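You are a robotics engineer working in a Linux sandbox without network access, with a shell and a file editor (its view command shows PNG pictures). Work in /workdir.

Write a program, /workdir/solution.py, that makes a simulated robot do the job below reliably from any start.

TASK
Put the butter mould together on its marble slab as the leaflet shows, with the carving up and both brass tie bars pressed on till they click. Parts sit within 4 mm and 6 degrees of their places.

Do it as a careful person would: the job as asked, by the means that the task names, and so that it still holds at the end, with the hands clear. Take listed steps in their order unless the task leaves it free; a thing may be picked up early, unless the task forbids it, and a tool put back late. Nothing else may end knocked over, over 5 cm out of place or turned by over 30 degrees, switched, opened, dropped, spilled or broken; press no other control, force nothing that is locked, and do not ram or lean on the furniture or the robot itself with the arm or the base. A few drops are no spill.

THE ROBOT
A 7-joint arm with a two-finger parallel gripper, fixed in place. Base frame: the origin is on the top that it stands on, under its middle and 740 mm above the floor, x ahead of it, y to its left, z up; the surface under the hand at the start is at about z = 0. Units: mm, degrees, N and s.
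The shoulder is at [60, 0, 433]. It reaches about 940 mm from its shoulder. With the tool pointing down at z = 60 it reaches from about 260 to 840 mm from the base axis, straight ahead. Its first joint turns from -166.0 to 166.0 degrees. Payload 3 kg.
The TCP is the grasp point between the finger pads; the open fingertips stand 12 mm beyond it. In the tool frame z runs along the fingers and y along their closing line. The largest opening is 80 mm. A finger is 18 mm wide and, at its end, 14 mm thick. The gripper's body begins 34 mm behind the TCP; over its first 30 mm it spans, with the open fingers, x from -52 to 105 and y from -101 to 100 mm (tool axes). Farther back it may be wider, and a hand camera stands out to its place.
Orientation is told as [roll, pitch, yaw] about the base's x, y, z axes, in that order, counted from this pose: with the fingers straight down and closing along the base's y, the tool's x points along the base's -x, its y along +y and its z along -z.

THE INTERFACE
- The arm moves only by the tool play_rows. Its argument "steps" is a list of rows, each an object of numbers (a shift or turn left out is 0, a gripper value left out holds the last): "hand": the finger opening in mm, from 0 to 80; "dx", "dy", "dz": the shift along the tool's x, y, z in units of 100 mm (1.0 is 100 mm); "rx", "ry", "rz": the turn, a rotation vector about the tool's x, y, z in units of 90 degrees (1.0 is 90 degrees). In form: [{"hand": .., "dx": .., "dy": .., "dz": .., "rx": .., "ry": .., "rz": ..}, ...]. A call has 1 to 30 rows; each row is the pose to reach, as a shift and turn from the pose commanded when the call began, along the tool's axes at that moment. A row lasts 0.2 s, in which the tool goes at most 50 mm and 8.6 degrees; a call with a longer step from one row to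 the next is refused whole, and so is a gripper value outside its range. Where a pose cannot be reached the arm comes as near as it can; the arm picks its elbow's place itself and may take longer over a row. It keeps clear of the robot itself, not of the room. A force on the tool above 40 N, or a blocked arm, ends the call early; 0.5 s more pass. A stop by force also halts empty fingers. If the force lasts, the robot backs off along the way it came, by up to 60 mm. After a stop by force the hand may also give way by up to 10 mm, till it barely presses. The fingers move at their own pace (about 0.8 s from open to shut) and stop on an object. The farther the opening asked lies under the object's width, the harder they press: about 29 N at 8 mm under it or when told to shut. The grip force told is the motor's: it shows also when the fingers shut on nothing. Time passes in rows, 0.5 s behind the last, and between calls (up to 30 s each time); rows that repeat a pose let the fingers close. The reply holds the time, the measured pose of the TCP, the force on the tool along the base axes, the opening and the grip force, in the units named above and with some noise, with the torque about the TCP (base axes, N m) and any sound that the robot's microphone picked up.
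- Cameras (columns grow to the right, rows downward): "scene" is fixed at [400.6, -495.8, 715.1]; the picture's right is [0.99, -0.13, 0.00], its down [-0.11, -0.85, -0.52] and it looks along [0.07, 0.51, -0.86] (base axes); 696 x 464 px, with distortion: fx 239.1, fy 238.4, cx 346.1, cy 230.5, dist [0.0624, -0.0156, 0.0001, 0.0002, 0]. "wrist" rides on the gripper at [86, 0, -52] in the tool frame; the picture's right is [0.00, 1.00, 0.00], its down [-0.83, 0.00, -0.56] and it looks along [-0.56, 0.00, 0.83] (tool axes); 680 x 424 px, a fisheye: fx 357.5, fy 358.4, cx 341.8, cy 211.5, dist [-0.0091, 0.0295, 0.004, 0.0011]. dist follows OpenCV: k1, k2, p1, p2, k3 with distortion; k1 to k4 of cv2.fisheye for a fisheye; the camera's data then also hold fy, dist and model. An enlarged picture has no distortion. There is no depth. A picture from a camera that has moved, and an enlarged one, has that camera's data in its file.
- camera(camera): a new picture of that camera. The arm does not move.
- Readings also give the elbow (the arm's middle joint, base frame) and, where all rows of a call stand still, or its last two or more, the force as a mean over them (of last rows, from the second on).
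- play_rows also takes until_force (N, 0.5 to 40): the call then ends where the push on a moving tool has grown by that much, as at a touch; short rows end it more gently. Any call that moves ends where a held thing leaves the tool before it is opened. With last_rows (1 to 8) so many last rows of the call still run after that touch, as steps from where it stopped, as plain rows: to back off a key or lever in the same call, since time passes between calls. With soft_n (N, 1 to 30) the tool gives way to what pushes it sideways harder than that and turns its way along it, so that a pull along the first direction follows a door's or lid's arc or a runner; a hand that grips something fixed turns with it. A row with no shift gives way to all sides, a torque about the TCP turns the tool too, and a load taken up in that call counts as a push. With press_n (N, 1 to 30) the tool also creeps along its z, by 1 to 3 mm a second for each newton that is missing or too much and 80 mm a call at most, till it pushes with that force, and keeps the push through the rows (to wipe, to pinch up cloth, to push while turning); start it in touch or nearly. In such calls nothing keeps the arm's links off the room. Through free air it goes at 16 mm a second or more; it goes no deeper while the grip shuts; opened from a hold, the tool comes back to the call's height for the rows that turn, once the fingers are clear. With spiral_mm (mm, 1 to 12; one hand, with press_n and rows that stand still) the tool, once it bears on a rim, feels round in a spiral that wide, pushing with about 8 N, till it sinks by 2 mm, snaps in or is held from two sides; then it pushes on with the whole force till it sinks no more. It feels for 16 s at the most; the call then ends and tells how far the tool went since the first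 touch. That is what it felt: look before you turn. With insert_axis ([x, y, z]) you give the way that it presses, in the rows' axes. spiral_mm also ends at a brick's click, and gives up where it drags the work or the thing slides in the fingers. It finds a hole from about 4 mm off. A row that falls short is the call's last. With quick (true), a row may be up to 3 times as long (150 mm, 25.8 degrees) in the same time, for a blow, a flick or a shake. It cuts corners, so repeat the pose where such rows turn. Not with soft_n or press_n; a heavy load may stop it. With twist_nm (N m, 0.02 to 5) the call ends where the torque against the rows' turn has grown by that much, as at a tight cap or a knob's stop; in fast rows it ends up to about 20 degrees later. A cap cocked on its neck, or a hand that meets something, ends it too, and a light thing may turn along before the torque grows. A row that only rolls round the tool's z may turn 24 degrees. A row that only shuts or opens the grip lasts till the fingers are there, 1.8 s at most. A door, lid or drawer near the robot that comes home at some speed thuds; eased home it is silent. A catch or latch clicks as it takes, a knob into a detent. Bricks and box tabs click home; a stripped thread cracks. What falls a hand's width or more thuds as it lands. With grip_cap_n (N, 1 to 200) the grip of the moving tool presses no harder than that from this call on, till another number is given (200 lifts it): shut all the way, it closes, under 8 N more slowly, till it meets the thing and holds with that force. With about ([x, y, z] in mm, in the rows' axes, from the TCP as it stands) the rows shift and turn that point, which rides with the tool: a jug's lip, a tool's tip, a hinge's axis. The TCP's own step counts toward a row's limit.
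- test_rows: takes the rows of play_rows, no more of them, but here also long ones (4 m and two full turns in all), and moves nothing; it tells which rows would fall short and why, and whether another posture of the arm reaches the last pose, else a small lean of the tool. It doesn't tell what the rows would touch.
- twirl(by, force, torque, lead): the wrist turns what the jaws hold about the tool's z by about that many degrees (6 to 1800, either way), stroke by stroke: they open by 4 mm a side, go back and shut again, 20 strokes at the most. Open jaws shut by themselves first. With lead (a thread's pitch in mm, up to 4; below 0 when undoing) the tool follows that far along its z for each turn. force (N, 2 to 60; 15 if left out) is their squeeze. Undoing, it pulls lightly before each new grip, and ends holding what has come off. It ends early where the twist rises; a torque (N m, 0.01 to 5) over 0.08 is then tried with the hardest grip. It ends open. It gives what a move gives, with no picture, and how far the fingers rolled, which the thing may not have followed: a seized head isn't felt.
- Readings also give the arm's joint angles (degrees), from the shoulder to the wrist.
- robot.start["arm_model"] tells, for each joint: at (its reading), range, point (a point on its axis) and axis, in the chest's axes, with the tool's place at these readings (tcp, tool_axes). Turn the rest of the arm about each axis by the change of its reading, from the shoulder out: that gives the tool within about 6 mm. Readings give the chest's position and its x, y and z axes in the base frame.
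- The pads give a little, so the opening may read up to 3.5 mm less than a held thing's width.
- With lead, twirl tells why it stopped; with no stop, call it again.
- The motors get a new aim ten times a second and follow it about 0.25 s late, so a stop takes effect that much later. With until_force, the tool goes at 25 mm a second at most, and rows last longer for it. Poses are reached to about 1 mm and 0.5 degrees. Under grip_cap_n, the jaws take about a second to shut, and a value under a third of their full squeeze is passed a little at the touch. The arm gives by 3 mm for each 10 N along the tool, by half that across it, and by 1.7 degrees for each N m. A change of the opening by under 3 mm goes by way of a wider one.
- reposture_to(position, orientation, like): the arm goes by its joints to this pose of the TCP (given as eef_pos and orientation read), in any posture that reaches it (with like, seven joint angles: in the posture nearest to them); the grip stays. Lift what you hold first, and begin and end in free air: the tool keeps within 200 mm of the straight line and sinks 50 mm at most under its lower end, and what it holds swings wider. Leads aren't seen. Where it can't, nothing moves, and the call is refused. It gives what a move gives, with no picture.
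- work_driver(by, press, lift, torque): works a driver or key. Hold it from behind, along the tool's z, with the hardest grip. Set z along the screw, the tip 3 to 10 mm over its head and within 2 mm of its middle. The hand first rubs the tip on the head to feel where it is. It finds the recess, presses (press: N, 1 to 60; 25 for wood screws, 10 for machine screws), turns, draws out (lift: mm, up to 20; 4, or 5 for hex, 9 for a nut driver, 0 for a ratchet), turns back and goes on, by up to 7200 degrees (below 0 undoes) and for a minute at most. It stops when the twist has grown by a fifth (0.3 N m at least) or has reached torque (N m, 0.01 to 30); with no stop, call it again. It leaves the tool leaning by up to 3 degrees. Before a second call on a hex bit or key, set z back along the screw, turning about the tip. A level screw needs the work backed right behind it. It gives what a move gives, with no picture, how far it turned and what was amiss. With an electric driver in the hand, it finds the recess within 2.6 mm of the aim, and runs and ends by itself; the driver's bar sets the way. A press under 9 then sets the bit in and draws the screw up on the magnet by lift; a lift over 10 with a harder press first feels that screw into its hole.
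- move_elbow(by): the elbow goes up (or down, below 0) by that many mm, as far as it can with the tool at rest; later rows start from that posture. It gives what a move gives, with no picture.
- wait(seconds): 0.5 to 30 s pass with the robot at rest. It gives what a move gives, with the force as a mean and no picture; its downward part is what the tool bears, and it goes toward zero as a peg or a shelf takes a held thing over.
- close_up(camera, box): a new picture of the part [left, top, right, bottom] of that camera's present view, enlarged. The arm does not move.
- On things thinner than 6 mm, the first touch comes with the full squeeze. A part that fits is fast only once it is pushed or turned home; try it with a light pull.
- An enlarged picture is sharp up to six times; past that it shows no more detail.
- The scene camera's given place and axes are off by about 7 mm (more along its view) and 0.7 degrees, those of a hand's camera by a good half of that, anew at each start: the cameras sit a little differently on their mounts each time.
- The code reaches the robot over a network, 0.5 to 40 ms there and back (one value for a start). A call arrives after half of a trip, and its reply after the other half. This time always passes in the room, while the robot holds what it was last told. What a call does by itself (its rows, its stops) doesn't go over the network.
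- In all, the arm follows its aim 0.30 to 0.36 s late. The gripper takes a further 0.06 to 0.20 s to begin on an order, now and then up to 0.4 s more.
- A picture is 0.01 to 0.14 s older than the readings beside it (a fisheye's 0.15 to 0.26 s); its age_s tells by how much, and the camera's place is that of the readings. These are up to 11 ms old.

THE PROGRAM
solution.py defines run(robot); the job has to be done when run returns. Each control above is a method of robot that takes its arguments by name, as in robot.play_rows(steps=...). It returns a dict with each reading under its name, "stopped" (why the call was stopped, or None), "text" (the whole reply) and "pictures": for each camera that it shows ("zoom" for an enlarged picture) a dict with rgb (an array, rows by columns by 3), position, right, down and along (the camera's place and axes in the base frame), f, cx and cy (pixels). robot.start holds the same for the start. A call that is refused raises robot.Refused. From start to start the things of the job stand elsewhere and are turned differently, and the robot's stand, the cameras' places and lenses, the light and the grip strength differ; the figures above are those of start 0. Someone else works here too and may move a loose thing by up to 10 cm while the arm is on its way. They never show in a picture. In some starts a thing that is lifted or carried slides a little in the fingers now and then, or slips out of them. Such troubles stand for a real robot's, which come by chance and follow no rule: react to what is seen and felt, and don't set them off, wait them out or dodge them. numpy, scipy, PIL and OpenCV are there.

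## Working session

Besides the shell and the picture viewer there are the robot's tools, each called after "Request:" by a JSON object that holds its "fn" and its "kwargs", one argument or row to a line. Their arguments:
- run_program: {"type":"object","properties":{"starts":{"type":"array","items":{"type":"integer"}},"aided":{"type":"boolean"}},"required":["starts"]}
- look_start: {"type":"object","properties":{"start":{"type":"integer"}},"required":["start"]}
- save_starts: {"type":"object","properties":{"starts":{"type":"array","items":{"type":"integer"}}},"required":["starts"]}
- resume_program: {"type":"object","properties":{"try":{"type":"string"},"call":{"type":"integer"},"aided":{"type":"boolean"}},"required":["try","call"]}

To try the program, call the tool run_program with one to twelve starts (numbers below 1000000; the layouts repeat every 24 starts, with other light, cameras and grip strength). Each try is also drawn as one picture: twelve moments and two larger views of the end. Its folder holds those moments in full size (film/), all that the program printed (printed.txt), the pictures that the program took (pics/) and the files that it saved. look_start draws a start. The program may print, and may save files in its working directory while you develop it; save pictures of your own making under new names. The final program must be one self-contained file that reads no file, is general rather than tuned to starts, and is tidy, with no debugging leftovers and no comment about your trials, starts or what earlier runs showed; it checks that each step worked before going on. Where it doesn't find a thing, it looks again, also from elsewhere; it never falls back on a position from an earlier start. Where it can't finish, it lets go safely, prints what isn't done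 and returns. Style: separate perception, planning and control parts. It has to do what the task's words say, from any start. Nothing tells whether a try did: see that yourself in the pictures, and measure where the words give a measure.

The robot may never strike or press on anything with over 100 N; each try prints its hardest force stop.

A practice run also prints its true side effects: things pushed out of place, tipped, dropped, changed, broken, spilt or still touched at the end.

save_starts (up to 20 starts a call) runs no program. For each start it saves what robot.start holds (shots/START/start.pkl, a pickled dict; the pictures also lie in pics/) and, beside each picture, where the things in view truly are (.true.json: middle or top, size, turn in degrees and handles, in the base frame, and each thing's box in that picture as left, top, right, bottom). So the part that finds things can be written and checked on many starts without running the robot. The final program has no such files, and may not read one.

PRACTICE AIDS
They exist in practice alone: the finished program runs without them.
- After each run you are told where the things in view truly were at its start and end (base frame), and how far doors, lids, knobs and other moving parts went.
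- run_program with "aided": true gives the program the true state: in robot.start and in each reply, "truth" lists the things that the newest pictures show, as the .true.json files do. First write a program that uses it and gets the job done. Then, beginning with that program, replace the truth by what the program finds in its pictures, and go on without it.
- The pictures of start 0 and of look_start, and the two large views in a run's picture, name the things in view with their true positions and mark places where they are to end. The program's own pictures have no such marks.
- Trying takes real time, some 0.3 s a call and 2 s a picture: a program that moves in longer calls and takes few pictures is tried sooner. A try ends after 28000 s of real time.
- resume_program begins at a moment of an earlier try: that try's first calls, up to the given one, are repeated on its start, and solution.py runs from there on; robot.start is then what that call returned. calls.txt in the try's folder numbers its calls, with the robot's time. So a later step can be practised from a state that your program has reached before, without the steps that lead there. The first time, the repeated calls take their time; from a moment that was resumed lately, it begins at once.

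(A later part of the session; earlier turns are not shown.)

```bash
cd /workdir && cat src/e_planning.py
```

```text
# ======================================================================================
# Planning: kinematics, clearance, grasps and routes
# ======================================================================================

HOVER = 85.0            # how far before a part the hand stops for its last look
GATE = 6.0              # how far above the entry of its seat a part is lined up
CRUISE = 100.0          # no loose thing on the table stands as high as this
STEEPEST = 72.0         # how far the fingers may lean while a part is turned over
RELEASE = 10.0          # how much wider than a part the fingers open to let it go


class Kinematics:
    LINK_RADIUS = 62.0
    HAND, WRIST = 207.0, 88.0                       # how far behind and beside the TCP the middle of the wrist is
    TWIST = np.array([0, 0, 1, 0, 0.6, 0, 0])       # how much each joint counts as a twist of the arm
    JOINT_MARGIN = np.array([4, 3, 4, 30, 4, 4, 6])

    def __init__(self, start):
        model = start["arm_model"]
        chest = shift(*start["chest position"])
        chest[:3, :3] = np.transpose(start["chest axes"])
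        tool = shift(*model["tcp"])
        tool[:3, :3] = np.transpose(model["tool_axes"])
        self.tool = chest @ tool
        self.rest = np.array(model["at"], float)
        self.points = transform(chest, model["point"])
        self.axes = unit(model["axis"]) @ chest[:3, :3].T
        self.low, self.high = np.transpose(model["range"]) + np.array([[1], [-1]]) * self.JOINT_MARGIN
        self.high[3] = model["range"][3][1] - 1
        self.shoulder = self.points[0]
        self.middle_twist = -(self.low[6] + self.high[6]) / 2

    def forward(self, joints):
        """The tool's pose, and a point on and the direction of each joint's axis."""
        chain, points, axes = np.eye(4), [], []
        for point, axis, angle in zip(self.points, self.axes, joints - self.rest):
            points.append(chain[:3, :3] @ point + chain[:3, 3])
            axes.append(chain[:3, :3] @ axis)
            step = turn(*(angle * axis))
            step[:3, 3] = point - step[:3, :3] @ point
            chain = chain @ step
        return chain @ self.tool, np.array(points), np.array(axes)

    def bearing(self, point):
        return np.degrees(np.arctan2(point[1] - self.shoulder[1], point[0] - self.shoulder[0]))

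    def spot(self, bearing, radius):
        return self.shoulder * (1, 1, 0) + radius * turn(z=bearing)[:3, 0]

    def twist(self, pose):
        """How far the tool is turned about the vertical, counted from the bearing."""
        heading = np.degrees(np.arctan2(-pose[1, 0] - pose[0, 1], pose[1, 1] - pose[0, 0]))
        return self.middle_twist + wrap(heading - self.bearing(pose[:3, 3]) - self.middle_twist)

    def polar(self, pose):
        """Bearing, radius and height of the tool, its twist, and its lean."""
        bearing, twist = self.bearing(pose[:3, 3]), self.twist(pose)
        lean = rotation_vector(turn(z=-bearing - twist) @ pose @ TOOL_DOWN)[:2]
        return np.r_[bearing, np.linalg.norm((pose[:3, 3] - self.shoulder)[:2]), pose[2, 3], twist, lean]

    def cartesian(self, polar):
        bearing, radius, height, twist, *lean = polar
        return flat_pose(*self.spot(bearing, radius)[:2], height, bearing + twist) @ turn(*lean) @ TOOL_DOWN

    def arc(self, start, end):
        """Poses, one row apart, from one polar place to another."""
        bearing, radius, height, twist, *lean = end - start
        way = np.linalg.norm([np.radians(bearing) * max(start[1], end[1]), radius, height])
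        swing = np.linalg.norm([bearing + twist, *lean])
        count = int(np.ceil(max(way / 30, swing / 7, abs(twist) / 12, abs(bearing) / 5) - 0.02))
        return [self.cartesian(polar) for polar in np.linspace(start, end, count + 1)[1:]]

    def wrist_turn(self, pose):
        """How far the last joint is from the middle of its range at this pose of the tool."""
        return abs(self.twist(pose) - self.middle_twist)

    def side_lean(self, pose):
        """How far the fingers lean out of the arm's plane; the whole arm has to twist for that."""
        return np.degrees(np.arcsin(abs(pose[:3, 2] @ turn(z=self.bearing(pose[:3, 3]))[:3, 1])))

    def may_reach(self, pose):
        """A quick test that rules out poses that are much too far away, or twisted too far."""
        wrist = transform(pose, (0, 0, -self.HAND)) - self.shoulder
        along = wrist @ pose[:3, 2]
        across = np.linalg.norm(wrist - along * pose[:3, 2]) - self.WRIST
        return np.hypot(along, across) < 722 and self.wrist_turn(pose) < 160

    def solve(self, pose):
        """Joint angles for a pose, with the elbow and the forearm little twisted; None if it is out of reach."""
        polar = self.polar(pose)
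        joints = np.clip([polar[0], 20, 0, 130, 0, 25, -polar[3]], self.low, self.high)
        for iteration in range(30):
            tool, points, axes = self.forward(joints)
            error = np.r_[(pose[:3, 3] - tool[:3, 3]) / 300, cv2.Rodrigues(pose[:3, :3] @ tool[:3, :3].T)[0].ravel()]
            if iteration > 2 and np.linalg.norm(error) < 1e-3:
                folded = joints[3] > 170
                return joints if abs(joints[4]) < (50 if folded else 100) else None
            jacobian = np.r_[np.cross(axes, tool[:3, 3] - points).T / 300, axes.T]
            ease = 1 / (1 + 4 * self.TWIST)
            for _ in range(2):
                relax = -ease * 4 * self.TWIST * np.radians(joints) * (iteration < 10)
                step = relax + ease * (jacobian.T @ np.linalg.solve(jacobian * ease @ jacobian.T + 1e-5 * np.eye(6),
                                                                    error - jacobian @ relax))
                ease[((joints <= self.low) & (step < 0)) | ((joints >= self.high) & (step > 0))] = 0
            step *= min(1, 0.3 / max(np.abs(step).max(), 1e-9))
            joints = np.clip(joints + np.degrees(step), self.low, self.high)
        return None

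    def link_points(self, joints):
        """Points along the middle of the forearm and the wrist."""
        _, points, axes = self.forward(joints)
        return np.r_[np.linspace(points[3], points[4], 6), [points[6] - 60 * axes[6], points[6] - 110 * axes[6]]]


@dataclass
class Handling:
    """How a kind of part may be held, where it belongs, and from how high its seat is entered.

    The first height and the first offset are the preferred ones; a positive offset is toward the camera's end.
    """
    heights: tuple
    offsets: tuple
    entry: float
    seats: list
    yaws: tuple = (0, 180)
    rolls: tuple = (0,)
    pressing: tuple = (0,)      # where along it a part is pressed home


def either_way(xs, z, yaw):
    return [flat_pose(x, 0, z, yaw + flip) for x in xs for flip in (0, 180)]


PITCHES = (0, 10, -10, 20, -20, 30, -30, 40, -40)
ROLLS = (0, 4, -4, 8, -8, 12, -12, 16, -16, 20, -20, 24, -24)
HANDLING = {
    PLATE: Handling((15,), (0, 15, -15, 30, -30), 7, either_way([0], SLAB_TOP, 0)),
    SIDE: Handling((38, 48), (12, -12, 30, -30, 42, -42, 74, -74), POST_TOP - SLAB_TOP,
                   [flat_pose(0, -POST_Y, SLAB_TOP, 0), flat_pose(0, POST_Y, SLAB_TOP, 180)], rolls=ROLLS,
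                   pressing=(0, -40, 40)),
    END: Handling((40, 46, 52), (-12, 0, 12), BOARD_HEIGHT,
                  either_way([-GROOVE_X, GROOVE_X], SLAB_TOP, 90), rolls=ROLLS),
    BAR: Handling((15,), (0, 12, -12, 24, -24), POST_TOP - SLAB_TOP - BOARD_HEIGHT,
                  either_way([-POST_X, POST_X], SLAB_TOP + BOARD_HEIGHT, 90)),
    PRESS: Handling((KNOB_HEIGHT,), (0,), BOARD_HEIGHT - PLATE_HEIGHT + BAR.size[2],
                    either_way([0], SLAB_TOP + PLATE_HEIGHT, 0), yaws=tuple(range(0, 360, 45))),
}


def width_at(shape, grip):
    """How wide a part is between the fingers."""
    return 2 * KNOB_RADIUS - 1 if shape.knob else shape.size[np.abs(grip[:3, 1]).argmax()]


def headroom(shape, rest, grip):
    """By how much the hand could be lower, and still keep clear of the table, when it holds a part at a rest."""
    tool = rest @ grip
    lean = np.radians(lean_of(tool))
    wrist = tool[2, 3] + Kinematics.HAND * np.cos(lean) - Kinematics.WRIST * np.sin(lean)
    return min(wrist - Kinematics.LINK_RADIUS - 4, lowest(moved(HAND_BODY, tool)) - 5,
               lowest(moved(finger_blocks(width_at(shape, grip) + RELEASE), tool)) - 1)


def pinches(shape):
    """Frames on a part whose y runs along a line that the fingers can span."""
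    if shape.knob:
        return [flat_pose(0, 0, KNOB_HEIGHT, yaw) for yaw in (0, 90)]

    def spots(size):
        offsets = [size / 4 if size > 80 else size / 2 + 2] + ([size / 2 - 12] if size > 30 else [])
        return [0] + offsets + [-offset for offset in offsets]

    frames = []
    for heading in (turn(), turn(z=90), turn(x=90)):
        length, width, height = np.abs(shape.size @ heading[:3, :3])
        if width < WIDEST - 10:
            frames += [shape.middle() @ heading @ shift(x, 0, z) for x in spots(length) for z in spots(height)]
    return frames


def top_face(shape, pose):
    """The frame, in the part's own, of the middle of the face that is uppermost, and that face's two half sizes."""
    heading = min(HEADINGS, key=lambda heading: -(pose @ heading)[2, 2])
    half = np.abs(shape.size @ heading[:3, :3]) / 2
    top = KNOB_HEIGHT + 12.5 - half[2] if shape.knob and attitude(shape, pose) == UPRIGHT else half[2]
    return shape.middle() @ heading @ shift(z=top), half[:2]


@dataclass
class Grasp:
    """`closing` is the tool's pose in the part's frame as the fingers close, `grip` that once the part hangs."""
    part: Thing
    closing: np.ndarray
    grip: np.ndarray
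    awkwardness: float

    def width(self):
        return width_at(self.part.shape, self.grip)

    def opening(self):
        return min(self.width() + 20 + 0.4 * gap(self.closing, self.grip)[1], WIDEST)

    def pick(self):
        return self.part.pose @ self.closing

    def hover(self):
        return self.pick() @ shift(z=-HOVER)


@dataclass
class Slide:
    """The shut fingertips go to the pose `touch` in a part's frame, and move it along by the vector `step`."""
    part: Thing
    touch: np.ndarray
    step: np.ndarray
    on_top: bool        # whether they press on the part and draw it, or push it from the side

    def hover(self):
        return shift(z=40) @ self.part.pose @ self.touch


@contextmanager
def supposing(owner, **values):
    """Gives some attributes other values for a while."""
    before = {name: getattr(owner, name) for name in values}
    vars(owner).update(values)
    try:
        yield
    finally:
        vars(owner).update(before)


def first(items):
    return next((item for item in items if item is not None), None)


def camera_pose(target, distance, yaw, pitch, spin):
    """The tool's pose at which the camera has the target in the part of its picture that the fingers leave free.

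    `spin` turns the hand about the line of sight.
    """
    aim = CAMERA @ turn(x=8) @ shift(z=distance)
    heading = turn(z=yaw) @ turn(y=pitch) @ TOOL_DOWN @ turn(*spin * aim[:3, 2])
    return shift(*target) @ heading @ shift(*-aim[:3, 3])


class Clearance:
    """Tells where the hand, with a given opening and load, can be and go among given obstacles."""

    def __init__(self, kinematics, obstacles, opening, load=()):
        self.kinematics = kinematics
        self.obstacles = obstacles
        self.fingers = finger_blocks(opening)
        self.load = list(load)

    def fits(self, pose, margin):
        fingers, body, solid = moved(self.fingers, pose), moved(HAND_BODY, pose), self.obstacles + ROBOT_FOOT
        return (separation(body, solid + [TABLE]) > margin + 2 and separation(fingers, [TABLE]) > 1
                and separation(fingers + moved(self.load, pose), solid) > margin)

    def links_clear(self, joints):
        points = self.kinematics.link_points(joints)
        return all(block.distance(points).min() > Kinematics.LINK_RADIUS for block in self.obstacles + [TABLE, MAST])

    def posture(self, pose):
        joints = self.kinematics.solve(pose) if self.kinematics.may_reach(pose) else None
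        return joints if joints is not None and self.links_clear(joints) else None

    def roomy_posture(self, pose):
        """A posture that leaves room to the robot's own body; None if there is none."""
        joints = self.posture(pose) if separation(moved(HAND_BODY, pose), ROBOT_FOOT) > 35 else None
        return joints if joints is not None and joints[3] < 169 else None

    def can_pass(self, poses, margin):
        return (all(self.kinematics.may_reach(pose) and self.fits(pose, margin) for pose in poses)
                and all(self.posture(pose) is not None for pose in poses))

    def can_glide(self, corners):
        """Whether the hand can go straight from corner to corner."""
        poses = []
        for start, end in zip(corners, corners[1:]):
            distance, angle = gap(start, end)
            shares = np.linspace(0, 1, int(np.ceil(max(distance / 20, angle / 10))) + 1)[1:]
            poses += [blend(start, end, share) for share in shares]
        return self.can_pass(poses, 0.5)

    def outward(self, pose):
        return unit((pose[:3, 3] - self.kinematics.shoulder) * (1, 1, 0))

    def lowest(self, pose):
        return lowest(moved(self.fingers + self.load + HAND_BODY, pose))

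    def way_out(self, pose):
        """The corners of a short way from a pose to a roomy one above the things; None if there is none."""
        rise = max(CRUISE - self.lowest(pose), 0)
        if rise < 3 and self.roomy_posture(pose) is not None:
            return [pose]
        moves = itertools.product((0, 25, 50, 80, 110, 150, 200, -40, -90), (0, 40, 90), (0, 40, -40))
        for out, up, swerve in sorted(moves, key=lambda move: np.abs(move).sum()):
            end = shift(*(out * turn(z=swerve)[:3, :3] @ self.outward(pose) + (rise + up) * UP)) @ pose
            if self.fits(end, 10) and self.roomy_posture(end) is not None:
                ways = ([pose, shift(z=share * rise) @ pose, end] for share in (1.0, 0.6, 0.0))
                way = first(filter(self.can_glide, ways))
                if way is not None:
                    return way
        return None

    def sidestep(self, pose):
        """A pose, if there is one, a little nearer to the middle of the arm's range."""
        radius, height = self.kinematics.polar(pose)[1:3]
        out, up = np.clip((460 - radius, 350 - height), -60, 60)
        steps = (shift(*(share * out * self.outward(pose) + up * UP)) @ pose for share in (1, 0))
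        return [step for step in steps if self.fits(step, 10)][:1]

    def route(self, start, end):
        """The poses, one row apart, of the lowest clear way round the shoulder between two roomy poses; else None."""
        ends = [self.kinematics.polar(start), self.kinematics.polar(end)]
        for height, radius in itertools.product((0, 150, 200, 260, 340, 420, 500), (None, 440, 340, 540)):
< truncated lines 321-388 >
...rse(shape.middle()) @ pinch)[:3, 3])
            for angle, flip in itertools.product(range(0, 360, 5), (0, 180)):
                heading = turn(y=angle) @ turn(z=flip)
                tool = part.pose @ pinch @ heading
                if lean_of(tool) > STEEPEST:
                    continue
                tips = moved(finger_blocks(width_at(shape, pinch) + 12)[::3], tool)
                grip = pinch @ shift(*max(floor - lowest(tips), 0) * upward) @ heading
                rest = first(rest for rest in rests
                             if lean_of(rest @ grip) <= STEEPEST and headroom(shape, rest, grip) > 0.5)
                if rest is not None and self.holds_well(shape, grip):
                    leans = lean_of(tool) + self.kinematics.side_lean(tool) / 2 + 1.5 * max(lean_of(rest @ grip) - 45, 0)
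                    cramped = 3 * max(8 - headroom(shape, rest, grip), 0)
                    grasps.append(Grasp(part, grip, grip, 200 * attitude(shape, rest) + leans + cramped + lever / 3))
        return sorted(grasps, key=lambda grasp: grasp.awkwardness)

    @staticmethod
    def holds_well(shape, grip):
        """Whether enough of the finger pads lies on the part, and the hand's body keeps clear of it."""
        pad = transform(grip, [(x, 0, z) for x in (-7, 0, 7) for z in (11, 7, 3, -1)])
        covered = np.min([block.distance(pad) for block in shape.blocks], axis=0) < 0
        return covered.sum() >= 4 and separation(moved(HAND_BODY, grip), shape.blocks) > 3

    def can_pick(self, grasp, margin=3.0):
        pick = grasp.pick()
        path = [pick, pick @ shift(z=-HOVER / 2), grasp.hover(), shift(z=HOVER) @ pick]
        clearance = self.clearance(grasp.opening(), grasp.part)
        return (not self.is_shunned(pick) and clearance.can_pass(path, margin)
                and all(clearance.way_out(pose) for pose in path[2:]))

    def grasp_for_seat(self, part, limit=None):
        """The plainest grasp with which the part can also be put in; None if there is none."""
        return first(grasp for grasp in self.upright_grasps(part)[:limit]
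                     if self.can_pick(grasp) and self.seat_for(part, grasp.grip) is not None)

    def grasp_to_right(self, part, limit=None):
        """The plainest grasp with which a fallen part can be put down nearer to upright; None if there is none."""
        return first(filter(self.can_pick, self.turning_grasps(part, part.attitude() - 1)[:limit]))

    def grasp_to_advance(self, part, limit=None):
        return (self.grasp_for_seat if part.attitude() == UPRIGHT else self.grasp_to_right)(part, limit)

    def any_grasp(self, part):
        for margin in (3.0, 1.0):
            grasps = self.upright_grasps(part) + self.turning_grasps(part, LYING)
            grasp = first(grasp for grasp in grasps if self.can_pick(grasp, margin))
            if grasp is not None:
                return grasp
        return None

    # ---- seats and places

    def can_set(self, part, grip, place, entry):
        """Whether a part held so can be lowered to a place, and the hand be drawn away again."""
        path = [shift(z=height) @ place @ grip for height in np.linspace(0, max(entry + GATE, 30), 3)]
        clearance = self.clearance(width_at(part.shape, grip) + RELEASE, part)
        laden = self.clearance(width_at(part.shape, grip), part, load=moved(part.shape.blocks, inverse(grip)))
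        return not self.is_shunned(path[0]) and clearance.can_pass(path, 0.5) and laden.way_out(path[-1]) is not None

    def can_put_down(self, part, grip, place):
        """The same for a place on the table, which the hand leaves backward."""
        with supposing(part, pose=place):
            return self.can_pick(Grasp(part, grip, grip, 0)) and self.can_set(part, grip, place, HOVER)

    def free_seats(self, shape):
        return [seat for seat in HANDLING[shape].seats if self.scene.is_free(seat, shape)]

    def seat_for(self, part, grip):
        """A free seat, the nearer first, that the part can be put into with this grip; None if there is none."""
        slab = self.scene.slab.pose
        seats = sorted(self.free_seats(part.shape), key=lambda seat: (
            round(np.linalg.norm((slab @ seat)[:2, 3])), self.kinematics.wrist_turn(slab @ seat @ grip)))
        return first(seat for seat in seats
                     if lean_of(grip) < 46 and self.can_set(part, grip, slab @ seat, HANDLING[part.shape].entry))

    def seat_under(self, part):
        """The free seat into which a loose part has fallen; None if there is none."""
        for seat in self.free_seats(part.shape):
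            offset = inverse(self.scene.slab.pose @ seat) @ part.pose
            if is_near(shift(z=offset[2, 3]), offset, 5, 10) and offset[2, 3] < HANDLING[part.shape].entry - 3:
                return seat
        return None

    def places(self, part, grip, rest, away_from):
        """Free, roomy places on the table where a held part can be put down on one of its rests, the nearest first."""
        obstacles, now = self.scene.obstacles(part) + ROBOT_FOOT, self.kinematics.twist(part.pose @ grip)
        spots = itertools.starmap(self.kinematics.spot, itertools.product(range(-110, 111, 6), range(330, 700, 45)))
        for spot in sorted(spots, key=lambda spot: np.linalg.norm(spot[:2] - part.pose[:2, 3])):
            if (away_from is None or np.linalg.norm(spot - away_from) > 260) and self.scene.table_margin(spot[None]) > 30:
                places = [flat_pose(*spot, yaw) @ rest for yaw in range(0, 360, 30)]
                for place in sorted(places, key=lambda place: abs(self.kinematics.twist(place @ grip) - now)):
                    blocks = moved(part.shape.blocks, place)
                    if (self.kinematics.side_lean(place @ grip) < 20 and separation(blocks, obstacles) > 45
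                            and self.scene.table_margin(corners_of(blocks)) > 30
                            and self.can_put_down(part, grip, place)):
                        yield place

    def parking(self, part, grip, away_from=None):
        """A place for a held part, if possible one from which it can go on toward its seat; None if there is none."""
        shape = part.shape
        rests = [rest for rest in RESTS[shape] if lean_of(rest @ grip) < STEEPEST + 5 and headroom(shape, rest, grip) > -2]
        for rest in rests + [shape.resting(shift(*-part.pose[:3, 3]) @ part.pose)]:
            rest, places = shift(z=max(0.5 - headroom(shape, rest, grip), 0)) @ rest, []
            for place in itertools.islice(self.places(part, grip, rest, away_from), 40):
                places.append(place)
                with supposing(part, pose=shape.righted(levelled(shape, place))):
                    if self.grasp_to_advance(part, limit=30) is not None:
                        return place
            if places:
                return places[0]
        return None

    # ---- parts that cannot be grasped where they are

    def fingertip_poses(self, points, yaws):
        """Poses of the tool with the edge of the shut fingertips at one of the points, the most upright first."""
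        poses = [(abs(pitch) + np.linalg.norm(point - points[0]) / 4,
                  flat_pose(*point, yaw) @ turn(y=pitch) @ TOOL_DOWN @ shift(9 * np.sign(pitch), 0, -FINGERTIP))
                 for point, pitch, yaw in itertools.product(points, PITCHES, yaws)]
        poses.sort(key=lambda entry: entry[0] + self.kinematics.wrist_turn(entry[1]) / 30)
        return (pose for _, pose in poses if self.kinematics.may_reach(pose) and not self.is_shunned(pose))

    def touches(self, part, spots):
        """The poses at which the shut fingertips can press on one of some spots of a part's top."""
        clearance, crowded = self.clearance(0, part), self.clearance(0)
        points = transform(part.pose @ top_face(part.shape, part.pose)[0], [(x, y, 0) for x, y in spots])
        for touch in self.fingertip_poses(points, yaw_of(part.pose) + np.arange(0, 360, 15)):
            path = [shift(z=height) @ touch for height in (-3, 12, 40)]
            if crowded.fits(path[1], 0.5) and clearance.can_pass(path, 2.0) and crowded.way_out(path[-1]):
                yield touch

    def freedom(self, part, pose, obstacles):
        """How easy a part at this pose would be to grasp: its room, less for lying too far out or too far in."""
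        blocks, middle = moved(part.shape.blocks, pose), (pose @ part.shape.middle())[:3, 3]
        radius = np.linalg.norm((middle - self.kinematics.shoulder)[:2])
        overhead = min(block.distance(middle * (1, 1, 0) + 180 * UP) for block in obstacles)
        return (min(separation(blocks, obstacles), 45) + 0.3 * min(overhead, 170)
                - 0.4 * max(radius - 680, 300 - radius, 0) - max(30 - self.scene.table_margin(corners_of(blocks)), 0))

    def shifts(self, part):
        """The level shifts of a part that nothing is in the way of and that leave it freer, the best first."""
        obstacles, blocks = self.scene.obstacles(part) + ROBOT_FOOT, part.blocks()
        flat, _ = squared(part.shape, part.pose)
        flat = shift(z=-lowest(moved(part.shape.blocks, flat))) @ flat
        along = (flat @ top_face(part.shape, flat)[0])[:3, 0]
        now, squeeze, shifts = self.freedom(part, flat, obstacles), min(separation(blocks, obstacles), 0) - 2, []
        for heading in np.arange(0, 360, 22.5):
            way = turn(z=heading)[:3, :3] @ along
            for distance in range(30, 181, 30):
                if any(separation(moved(blocks, shift(*(distance - short) * way)), obstacles) < squeeze
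                       for short in (20, 10, 0)):
                    break
                gain = self.freedom(part, shift(*distance * way) @ flat, obstacles) - now
                if gain > 8:
                    shifts.append((gain - 0.06 * distance, distance * way))
        return [step for _, step in sorted(shifts, key=lambda entry: -entry[0])]

    def drag(self, part, step, touches):
        """Draws a part along by one of the touches on its top, if it is squat enough not to tip over; else None."""
        face, half = top_face(part.shape, part.pose)
        face, clearance = part.pose @ face, self.clearance(0, part)
        footing = (half / np.maximum(np.abs(unit(step) @ face[:3, :2]), 1e-3)).min()
        if footing < 0.9 * np.abs(part.shape.size @ inverse(part.pose)[:3, :3] @ face[:3, 2]) / 2:
            return None
        for touch in touches:
            end = shift(*step) @ touch
            if clearance.can_glide([shift(z=-3) @ touch, shift(z=-3) @ end, shift(z=40) @ end]):
                return Slide(part, inverse(part.pose) @ touch, step, True)
        return None

    def push(self, part, step):
        """Pushes a part along from behind, if it has a face square to the way; else None."""
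        clearance, crowded, blocks, way = self.clearance(0, part), self.clearance(0), part.blocks(), unit(step)
        if np.abs(way @ squared(part.shape, part.pose)[0][:3, :3]).max() < 0.99:
            return None
        behind = part.middle() - way * ((part.middle() - corners_of(blocks[:1])) @ way).max()
        heights = (max(part.middle()[2] - 5, 3), corners_of(blocks[:1])[:, 2].max() - 6)
        points = np.array([(*behind[:2], height) for height in heights])
        for pose in self.fingertip_poses(points, np.degrees(np.arctan2(way[1], way[0])) + np.arange(0, 360, 90)):
            starts = (shift(*-back * way) @ pose for back in range(3, 100, 3))
            start = first(pose for pose in starts if separation(moved(clearance.fingers, pose), blocks) > 4)
            if start is not None and crowded.can_pass([start, shift(z=40) @ start], 1.0):
                end = shift(*step) @ start
                if clearance.can_glide([start, end, shift(z=40) @ end]) and crowded.way_out(shift(z=40) @ start):
                    return Slide(part, inverse(part.pose) @ start, step, False)
        return None

    def frees(self, slide):
        """Whether the part could be grasped after a slide."""
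        part = slide.part
        with supposing(part, pose=shift(*0.85 * slide.step) @ part.pose):
            return self.grasp_to_advance(part, limit=24) is not None

    def slides(self, part, steps):
        """The drags and pushes that move a part by one of the steps."""
        half = top_face(part.shape, part.pose)[1]
        spots = [(x * half[0], y * half[1]) for x in (0, 0.4, -0.4, 0.72, -0.72) for y in (0, 0.5, -0.5)]
        spots = [spot for spot in spots if (half - np.abs(spot)).min() > 4.9]
        touches = list(itertools.islice(self.touches(part, spots), 8)) if spots and not part.shape.knob else []
        return filter(None, (self.drag(part, step, touches) or self.push(part, step) for step in steps))

    def freeing_slide(self, part):
        """The shortest slide after which a part can be grasped; None if there is none."""
        return first(filter(self.frees, self.slides(part, sorted(self.shifts(part), key=np.linalg.norm))))

    def any_slide(self, part):
        return first(self.slides(part, self.shifts(part)))

    def blocker(self, part, way):
        """The grasp of a neighbour that has to be put aside before `way` finds a move for the part; else None."""
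        near = sorted((other for other in self.scene.loose() if other is not part),
                      key=lambda other: np.linalg.norm(other.middle() - part.middle()))[:3]
        for group in (group for size in (1, 2, 3) for group in itertools.combinations(near, size)):
            with supposing(self.scene, parts=[other for other in self.scene.parts if other not in group]):
                helps = way(part) is not None
            grasp = first(map(self.any_grasp, group)) if helps else None
            if grasp is not None:
                return grasp
        return None

    def next_move(self, parts):
        """A grasp or a slide, and the one of some parts that it gets nearer to its seat; None if there is none."""
        grasps = list(filter(None, map(self.grasp_to_advance, parts)))
        if grasps:
            grasp = min(grasps, key=lambda grasp: grasp.awkwardness)
            return grasp, grasp.part
        ways = (self.any_grasp, self.freeing_slide, self.any_slide)
        for way, directly, part in itertools.product(ways, (True, False), parts):
            move = way(part) if directly else self.blocker(part, way)
            if move is not None:
                return move, part
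        return None

    def survey_poses(self, twist):
        """Two arcs of high views over the whole table; a different `twist` looks from elsewhere."""
        arcs = ((380, 32, (-75, -25, 25, 75)), (470, 8, (88, 53, 18, -18, -53, -88)))
        for radius, pitch, bearings in arcs:
            for bearing in np.array(bearings) + twist:
                eye = self.kinematics.spot(bearing, radius) + 500 * UP
                yield shift(*eye) @ turn(z=bearing + 2 * twist) @ turn(y=pitch) @ TOOL_DOWN @ shift(*-CAMERA[:3, 3])
```

```bash
cd /workdir && cat src/f_control.py; cat dbg.py | head -150
```

```text
# ======================================================================================
# Control
# ======================================================================================


class Trouble(Exception):
    """A step did not work."""


class Slip(Trouble):
    """The held part has left the fingers."""


class Arm:
    """The robot's own controls, in terms of poses."""

    ROW_TURN = 7.0
    ROWS = 30

    def __init__(self, robot):
        self.robot = robot
        self.clicks = 0         # how many catches were heard to take, less those heard to come loose
        self.read(robot.start)

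    def read(self, reply):
        self.pose = shift(*reply["eef_pos"])
        self.pose[:3, :3] = Rotation.from_euler("xyz", reply["orientation"], degrees=True).as_matrix()
        self.pose = self.pose @ TOOL_DOWN
        self.joints = np.array(reply["joint angles"], float)
        self.opening = reply["opening"]
        self.stopped = reply.get("stopped")
        sounds = " ".join(line for line in reply["text"].splitlines() if line.startswith("heard"))
        self.clicks += sounds.count("snap") + sounds.count("click") - sounds.count("pop")

    def rest(self, seconds=0.5):
        self.read(self.robot.wait(seconds=seconds))

    def picture(self):
        self.rest()
        return self.robot.camera(camera="wrist")["pictures"]["wrist"]

    def enlarged(self, box):
        return self.robot.close_up(camera="wrist", box=box)["pictures"]["zoom"]

    def play(self, steps, hand=None, **options):
        """Runs rows, given as poses in the tool's present frame."""
        rows = []
        for step in steps:
            values = np.r_[step[:3, 3] / 100, rotation_vector(step) / 90]
            rows.append(dict(zip(("dx", "dy", "dz", "rx", "ry", "rz"), values.tolist())))
            if hand is not None:
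                rows[-1]["hand"] = float(hand)
        self.read(self.robot.play_rows(steps=rows, **options))

    def grip(self, opening):
        self.play([np.eye(4)] * 4, min(opening, WIDEST))

    def glide(self, target, stride=15.0, **options):
        """Goes straight to the target, `stride` mm a row; tells whether it got there without being stopped."""
        while True:
            step = inverse(self.pose) @ target
            distance, angle = gap(self.pose, target)
            count = int(np.ceil(max(distance / stride, angle / min(self.ROW_TURN, stride), 1)))
            self.play([blend(np.eye(4), step, (row + 1) / count) for row in range(min(count, self.ROWS))], **options)
            left = gap(self.pose, target)[0]
            if self.stopped or (left < 6 and count <= self.ROWS) or left > distance - stride:
                return not self.stopped and left < 6

    def follow(self, poses):
        """Goes through poses that are one row apart; tells whether it got to the end."""
        for leg in np.array_split(poses, -(-len(poses) // 24)) if poses else ():
            self.play([inverse(self.pose) @ pose for pose in leg])
            if self.stopped or not is_near(self.pose, leg[-1], 6, 1.4):
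                return False
        return True

    def settle(self, target, tolerance, **options):
        """Takes out the error that joint friction leaves after a move; tells whether nothing stopped it."""
        for _ in range(6):
            if is_near(self.pose, target, tolerance, 0.7 * tolerance):
                break
            if not self.glide(blend(self.pose, target, 0.7), 4, **options):
                return False
        return True

    def swing(self, pose, joints):
        """Goes by the joints; tells whether the robot agreed to."""
        orientation = Rotation.from_matrix((pose @ TOOL_DOWN)[:3, :3]).as_euler("xyz", degrees=True)
        try:
            self.read(self.robot.reposture_to(position=pose[:3, 3].tolist(), orientation=orientation.tolist(),
                                              like=joints.tolist()))
        except self.robot.Refused:
            return False
        return True

    def vertical(self):
        """The way down, in the tool's frame."""
        return (-self.pose[2, :3]).tolist()


class Hand:
    """Moves about, looks, and takes and puts parts; it knows what it holds."""

    def __init__(self, robot, scene, planner):
        self.arm = Arm(robot)
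        self.scene = scene
        self.planner = planner
        self.lens = Lens()
        self.held = None        # the part between the fingers
        self.grip = None        # the tool's pose in that part's frame

    def load(self):
        return moved(self.held.shape.blocks, inverse(self.grip)) if self.held else []

    def clearance(self):
        return self.planner.clearance(self.arm.opening, self.held, load=self.load())

    def check_hold(self):
        """Keeps the held part's pose up to date, and notices when it is gone."""
        if self.held:
            self.held.pose = self.arm.pose @ inverse(self.grip)
            if self.arm.opening < 0.6 * width_at(self.held.shape, self.grip):
                part, self.held = self.held, None
                self.scene.forget(part)
                self.arm.grip(0)
                raise Slip(f"the {part.shape.name} slipped out of the fingers")

    # ---- moving

    def check_way(self, arrived):
        if not arrived:
            self.arm.rest()
        self.check_hold()
        if not arrived:
            raise Trouble("the hand was held up on its way")

    def move(self, target, stride=15.0, **options):
        self.check_way(self.arm.glide(target, stride, **options))

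    def settle(self, target, tolerance):
        self.check_way(self.arm.settle(target, tolerance, until_force=8))

    def rise(self, height):
        self.move(shift(z=height) @ self.arm.pose, 8)

    def back_off(self):
        """Draws the open hand back from a part; if the arm cannot go that way, upward."""
        start = self.arm.pose
        ways = (start @ shift(z=-HOVER), shift(z=HOVER) @ start @ shift(z=-HOVER / 2), shift(z=1.5 * HOVER) @ start)
        self.check_way(any(self.arm.glide(target, 8) for target in ways))

    def set_opening(self, opening):
        """Sets the empty fingers; if something is in their way, they first get clear of it."""
        self.arm.grip(opening)
        if self.arm.opening > opening + 3:
            self.arm.grip(self.arm.opening + RELEASE)
            self.back_off()
            self.arm.grip(opening)

    def travel(self, goal):
        """Goes to a pose by a way that keeps clear of the known things."""
        clearance = self.clearance()
        way_in = clearance.way_out(goal)
        if way_in is None:
            raise Trouble("there is no way to the next pose")
        if is_near(self.arm.pose, goal, 60, 25) and clearance.can_glide([self.arm.pose, goal]):
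            way_in = [goal, goal]
        else:
            self.cruise(way_in[-1], clearance)
        for corner in way_in[-2::-1]:
            if not is_near(self.arm.pose, corner, 2, 1):
                self.move(corner, 10, **({"until_force": 12} if clearance.lowest(corner) < CRUISE - 5 else {}))

    def cruise(self, pose, clearance):
        """Gets out into the open and goes to a roomy pose."""
        for attempt in range(4):
            way_out = clearance.way_out(self.arm.pose) or [self.arm.pose, shift(z=40) @ self.arm.pose]
            for corner in way_out[1:] + (clearance.sidestep(way_out[-1]) if attempt else []):
                if not is_near(self.arm.pose, corner, 2, 1):
                    self.arm.glide(corner, 15)
                    self.check_hold()
            route = clearance.route(self.arm.pose, pose)
            arrived = route is not None and self.arm.follow(route)
            self.check_way(not (route and self.arm.stopped))
            self.straighten(clearance)
            if arrived:
                return
        raise Trouble("the arm finds no way")

    def straighten(self, clearance):
        """Takes out, in small steps and with the tool at rest, the twist that the arm gathers as it follows rows."""
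        pose, joints = self.arm.pose, clearance.posture(self.arm.pose)
        count = 0 if joints is None else int(np.abs(joints - self.arm.joints).max() / 30 + 0.5)
        for like in np.linspace(self.arm.joints, joints, count + 1)[1:] if count else ():
            self.arm.swing(pose, like)
            self.check_hold()

    # ---- looking

    def look(self):
        picture = self.arm.picture()
        self.check_hold()
        view = View(picture, self.lens, moved(finger_blocks(self.arm.opening), self.arm.pose) + ROBOT_FOOT)
        self.scene.check_parts(view, self.held)
        return view

    def look_closely(self, view, points):
        """An enlargement of the part of the present view that shows the points."""
        pixels = view.project(points)
        low = np.maximum(pixels.min(axis=0) - 12, 0)
        high = np.minimum(pixels.max(axis=0) + 12, (view.width, view.height))
        return View(self.arm.enlarged([int(value) for value in (*low, *high)]), self.lens, view.covers)

    def look_from(self, pose):
        self.travel(pose)
        return self.look().behind(moved(self.load(), self.arm.pose))

    def look_at(self, target, distance, swerve=0.0, pitch=10.0):
        """A view of a point from about this distance, or None; the heading is counted from the way outward."""
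        bearing = self.planner.kinematics.bearing(target)
        pose = self.clearance().viewpoint(target, distance, bearing + swerve, pitch)
        return None if pose is None else self.look_from(pose)

    def look_at_held(self):
        """Measures how the held part sits between the fingers; gives the view."""
        view = self.look()
        if self.scene.locate_held(self.held, self.arm.pose, [view]):
            self.grip = inverse(self.held.pose) @ self.arm.pose
        return view

    # ---- handling parts

    def take(self, grasp):
        """From its hover pose, grasps a part and lifts it."""
        part, pick = grasp.part, grasp.pick()
        self.move(pick @ shift(z=-0.6 * HOVER), 5, until_force=8)
        self.settle(pick @ shift(z=-0.6 * HOVER), 1.2)
        self.move(pick, 3, until_force=6)
        self.settle(pick, 0.8)
        self.arm.grip(0)
        if abs(self.arm.opening - grasp.width()) > 4:
            self.arm.grip(max(grasp.opening(), self.arm.opening + RELEASE))
            self.scene.forget(part)
            self.back_off()
            raise Trouble(f"the fingers missed the {part.shape.name}")
        error = inverse(pick) @ self.arm.pose
        self.held, self.grip = part, grasp.grip @ shift(error[0, 3], 0, error[2, 3])
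        self.move(shift(z=25) @ self.arm.pose, 4)
        self.move(shift(z=HOVER) @ pick, 10)

    def let_go(self):
        part, self.held = self.held, None
        self.arm.grip(width_at(part.shape, self.grip) + RELEASE)

    def lower(self, target, depth, stride, force):
        """Goes straight down till the hand is `depth` under the target, or meets something; tells the height left."""
        start = (self.arm.pose - target)[2, 3]
        for height in np.linspace(start, -depth, int(np.ceil(abs(start + depth) / (12 * stride))) + 1)[1:]:
            aim = blend(shift(z=target[2, 3] - self.arm.pose[2, 3]) @ self.arm.pose, target, 0.6)
            self.arm.glide(shift(z=height) @ aim, stride, until_force=force)
            self.check_hold()
            if self.arm.stopped:
                break
        return (self.arm.pose - target)[2, 3]

    def feel_in(self):
        """Feels for the opening under the held part; tells whether it did so without straying."""
        start = self.arm.pose
        self.arm.play([np.eye(4)] * 3, press_n=5, spiral_mm=3.5, insert_axis=self.arm.vertical())
        self.check_hold()
        return np.linalg.norm((self.arm.pose - start)[:2, 3]) < 6

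    def enter(self, target, entry):
        """Lowers the held part into a seat that begins `entry` above the target; tells whether it went in."""
        slack = min(5, entry - 4)
        if self.lower(shift(z=entry) @ target, 4, 0.9, 4) > -3 and self.arm.stopped and not self.feel_in():
            return False
        return self.lower(target, 4, 1.5, 8) < slack or (self.feel_in() and self.lower(target, 4, 1.5, 8) < slack + 1)

    def put_down(self, place):
        """From above it, sets the held part down at a place on the table."""
        part, target = self.held, place @ self.grip
        self.lower(shift(z=10) @ target, 0, 5, 5)
        if not self.arm.stopped:
            self.settle(shift(z=10) @ target, 0.6)
            self.lower(target, 10, 1.0, 3)
        height = (self.arm.pose - target)[2, 3]
        self.let_go()
        part.pose = part.shape.righted(levelled(part.shape, place))
        if part.misses or abs(height) > 4 or lowest(part.blocks()) > 0.5 or np.abs(part.pose[2, :3]).max() < 0.999:
            self.scene.forget(part)
        self.back_off()

    def slide(self, slide):
        """From its hover pose, moves a part along the table with the shut fingertips."""
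        part, touch = slide.part, slide.part.pose @ slide.touch
        self.move(shift(z=15) @ touch, 4, until_force=6)
        if slide.on_top:
            self.lower(touch, 8, 1.0, 4)
            stride = 2.5 * self.arm.pose[:3, :3].T @ unit(slide.step)
            for _ in range(round(np.linalg.norm(slide.step) / 15)):
                rows = [shift(*count * stride) for count in (0, 0, 1, 2, 3, 4, 5, 6)]
                self.arm.play(rows, press_n=8, insert_axis=self.arm.vertical())
        else:
            self.move(touch, 2, until_force=4)
            self.arm.glide(shift(*slide.step) @ touch, 3, until_force=8)
            self.arm.glide(shift(*-4 * unit(slide.step)) @ self.arm.pose, 2)
        part.pose = shift(*(self.arm.pose - touch)[:2, 3]) @ part.pose
        self.scene.forget(part)
        self.rise(40)

    def press_on(self, touch, force):
        """Presses with the shut fingertips where the pose `touch` has them; tells how far above it they stopped."""
        self.set_opening(0)
        self.travel(shift(z=40) @ touch)
        self.lower(shift(z=12) @ touch, 0, 3, 5)
        height = self.lower(touch, 12, 1.2, force)
        self.rise(40 - height)
        return height


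# ---- DEV ONLY
import pickle, time, traceback
np.set_printoptions(precision=1,suppress=True,linewidth=200)
import builtins
_F=open('log.txt','w')
def print(*a,**k):
    builtins.print(*a,file=_F,flush=True)
    if not str(a[0]).startswith((' ','#','Trying')): builtins.print(*a)
_LOG=[]; _ST={'n':0,'truth':None,'t':0}
class _R:
    def __init__(s,r): s._r=r; s.start=r.start; s.Refused=r.Refused
    def __getattr__(s,name):
        f=getattr(s._r,name)
        def g(**k):
            _ST['n']+=1
            if _ST['n']>1150: raise SystemError('too many calls')
            try: d=f(**k)
            except s.Refused as e: print('   #%d REFUSED %s %s'%(_ST['n'],name,str(e)[:120])); raise
            if d.get('truth'): _ST['truth']=d['truth']
            _ST['t']=d.get('t',_ST['t'])
            keys=('t:','eef_pos','orientation','wrist_force','ft_torque','opening','gripper_force','joint angles','elbow','chest','mean force','truth','joints allow','stops so far')
            x=' | '.join(l[:170] for l in d['text'].split('\n') if l and not l.startswith(keys))
            if x and name not in('camera','close_up') and not (x.startswith('stopped in row') and 'as much as was asked' in x and 'heard' not in x):
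                x=x.replace("the force on the tool changed by as much as was asked; the commanded pose now lies on the row's line","F")
                print('   #%d %s pos %s op %s: %s'%(_ST['n'],name,d.get('eef_pos'),d.get('opening'),x[:330]))
            return d
        return g
def _fmt(a):
    if isinstance(a,Thing): return a.shape.name
    if isinstance(a,Shape): return a.name
    if isinstance(a,Grasp): return 'G(%s at %s grip %s %s roll %.0f)'%(a.part.shape.name,a.part.pose[:2,3],a.grip[:3,3],rotation_vector(a.grip@TOOL_DOWN),gap(a.grip,a.closing)[1])
    if isinstance(a,Slide): return 'Slide(%s at %s by %s)'%(a.part.shape.name,a.part.pose[:2,3],a.step[:2])
    if isinstance(a,np.ndarray) and a.shape==(4,4): return 'P(%s %.0f)'%(a[:3,3],yaw_of(a))
    if isinstance(a,Fit): return 'Fit(%s %.2f n%d d%.1f)'%(_fmt(a.pose),a.support,a.count,a.doubt)
    if isinstance(a,float): return '%.1f'%a
    if isinstance(a,list): return '[%d]'%len(a)
    return str(a)[:60]
def _trace(cls,name,post=None,pre=True):
    if not hasattr(cls,name): return
    f=getattr(cls,name)
    def g(self,*a,**k):
        if pre: print('#%d t%.0f %s(%s)'%(_ST['n'],_ST['t'],name,', '.join(map(_fmt,a))))
        before=post(self,a,None,None) if post else None
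        r=f(self,*a,**k)
        if post: post(self,a,r,before if before is not None else 0)
        return r
    setattr(cls,name,g)
def _d(A,B):
    d=inverse(A)@B; return np.r_[d[:3,3],rotation_vector(d)]
_last=[None]
_rp=refine_pose
def refine_pose(*a,**k):
    r=_rp(*a,**k); _last.append(r); del _last[:-12]; return r
def _sup(pose):
    f=[x for x in _last if x is not None and x.pose is pose]
    return 'sup %.2f n%d d%.1f'%(f[-1].support,f[-1].count,f[-1].doubt) if f else 'nofit '+' '.join('%.2f/%.1f'%(x.support,x.doubt) for x in _last[-2:] if x)
def _p_part(self,a,r,b):
    if b is None: return a[0].pose.copy()
    print('     %s -> %s %s %s'%(a[0].shape.name,r,_d(b,a[0].pose),_sup(a[0].pose)))
def _p_mould(self,a,r,b):
    if b is None: return self.slab.pose.copy()
    print('     mould -> %s %s z%.1f %s'%(r,_d(b,self.slab.pose)[[0,1,5]],self.slab.pose[2,3],_sup(self.slab.pose)))
def _p_seat(self,a,r,b):
    if b is not None: print('     seating %s %s'%(_d(self.slab.pose@a[0].seat,r.pose),_sup(r.pose)))
def _p_low(self,a,r,b):
    if b is not None: print('     lower -> %.1f %s'%(r,_d(a[0],self.arm.pose)[:2]))
def _p_scene(self,a,r,b):
    if b is not None: print('     scene:',', '.join('%s %s %.0f'%(t.shape.name,t.pose[:3,3].round(),yaw_of(t.pose)) for t in self.scene.things() if t.seat is None),'mount',self.hand.lens.mount)
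for _n in ('survey','calibrate','find_mould','take','put_aside','line_up','insert','press_home','inspect','withdraw','search','slide'): _trace(Job,_n)
for _n in ('explore',): _trace(Job,_n,_p_scene)
for _n in ('put_down','feel_in'): _trace(Hand,_n)
_trace(Hand,'lower',_p_low,False)
def _p_stand(self,a,r,b):
    if b is None: return self.stand.pose.copy()
    if gap(b,self.stand.pose)[0]>3: print('     stand moved',_d(b,self.stand.pose)[[0,1,5]])
_trace(Scene,'follow_stand',_p_stand,False)
_trace(Scene,'locate',_p_part,False); _trace(Scene,'locate_held',_p_part,False); _trace(Scene,'locate_mould',_p_mould,False); _trace(Scene,'seating',_p_seat,False)
def _p_cruise(self,a,r,b):
    if b is not None:
        q=self.planner.kinematics.solve(self.arm.pose)
        if q is None or np.abs(q-self.arm.joints).max()>25: print('     posture',self.arm.joints.round(),None if q is None else q.round())
_trace(Hand,'cruise',_p_cruise,False)
def _p_str(self,a,r,b):
    if b is None: return (self.arm.joints.round(),self.arm.pose,_ST['t'])
    if _ST['t']>b[2] and (gap(b[1],self.arm.pose)[0]>2 or _ST.get('v')): print('     straighten',b[0],'->',self.arm.joints.round(),'tool %.1f %.1f'%gap(b[1],self.arm.pose),'%.1fs'%(_ST['t']-b[2]))
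_trace(Hand,'straighten',_p_str,False)
_FALL=[]
_ff=Scene.find_fallen
def _ff2(self,shape,place,views,seats):
    things=[(t.shape.name,t.pose.copy(),t.seat,False) for t in self.things()]
    r=_ff(self,shape,place,views,seats)
    _FALL.append(dict(shape=shape.name,place=place,things=things,looks=[v.index for v in views],found=None if r is None else r.pose.copy(),n=_ST['n']))
    tr=[t for v in views for t in (_LOG[v.index]['truth'] or []) if shape.name in t['name']]
    tr=min(tr,key=lambda t:np.linalg.norm(np.subtract(t['centre'],place if r is None else r.middle())),default=None)
    print('     fallen %s ->'%shape.name,None if r is None else '%s att %d up %s'%(r.middle(),r.attitude(),(r.pose[2,:3]*100).round()),'true',tr and (tr['centre'],tr.get('tilt'),tr['foot_top_z']))
    return r
Scene.find_fallen=_ff2
def _p_or(self,a,r,b):
    if b is None: return a[0].pose.copy()
    print('     orient',['%.3f'%MARKS[a[0].shape](a[0].shape.turned(b,h),[v.behind(self.obstacles(a[0])) for v in a[1]]) for h in LOOKALIKES[a[0].shape]],'up',(a[0].pose[2,:3]*100).round())
_trace(Scene,'orient',_p_or,False)
_look=Hand.look
def _look2(self):
    v=_look(self); v.index=len(_LOG)
    _LOG.append(dict(n=_ST['n'],tool=self.arm.pose,opening=self.arm.opening,mount=self.lens.mount.copy(),table=self.lens.table.copy(),truth=_ST['truth'],
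        things=[(t.shape.name,t.pose.copy(),t.seat,t is self.held) for t in self.scene.things()],grip=self.grip,by=[f.name for f in traceback.extract_stack()[-5:-1]]))
    return v
Hand.look=_look2
_run=run
def run(robot):
    t0=time.process_time()
    try: _run(_R(robot))
    except SystemError as e: print('ABORT',e)
    finally:
        pickle.dump(_LOG,open('looks.pkl','wb')); pickle.dump(_FALL,open('falls.pkl','wb')); print('END calls',_ST['n'],'t',_ST['t'],'cpu %.0f'%(time.process_time()-t0))
_cp=Scene.check_parts
def _cp2(self,view,*w):
    b=list(self.parts); _cp(self,view,*w)
    for p in b:
        if p not in self.parts: print('     check_parts forgot',p.shape.name,p.middle(),'true',[t['centre'] for t in _ST['truth'] or [] if p.shape.name in t['name']])
Scene.check_parts=_cp2
```

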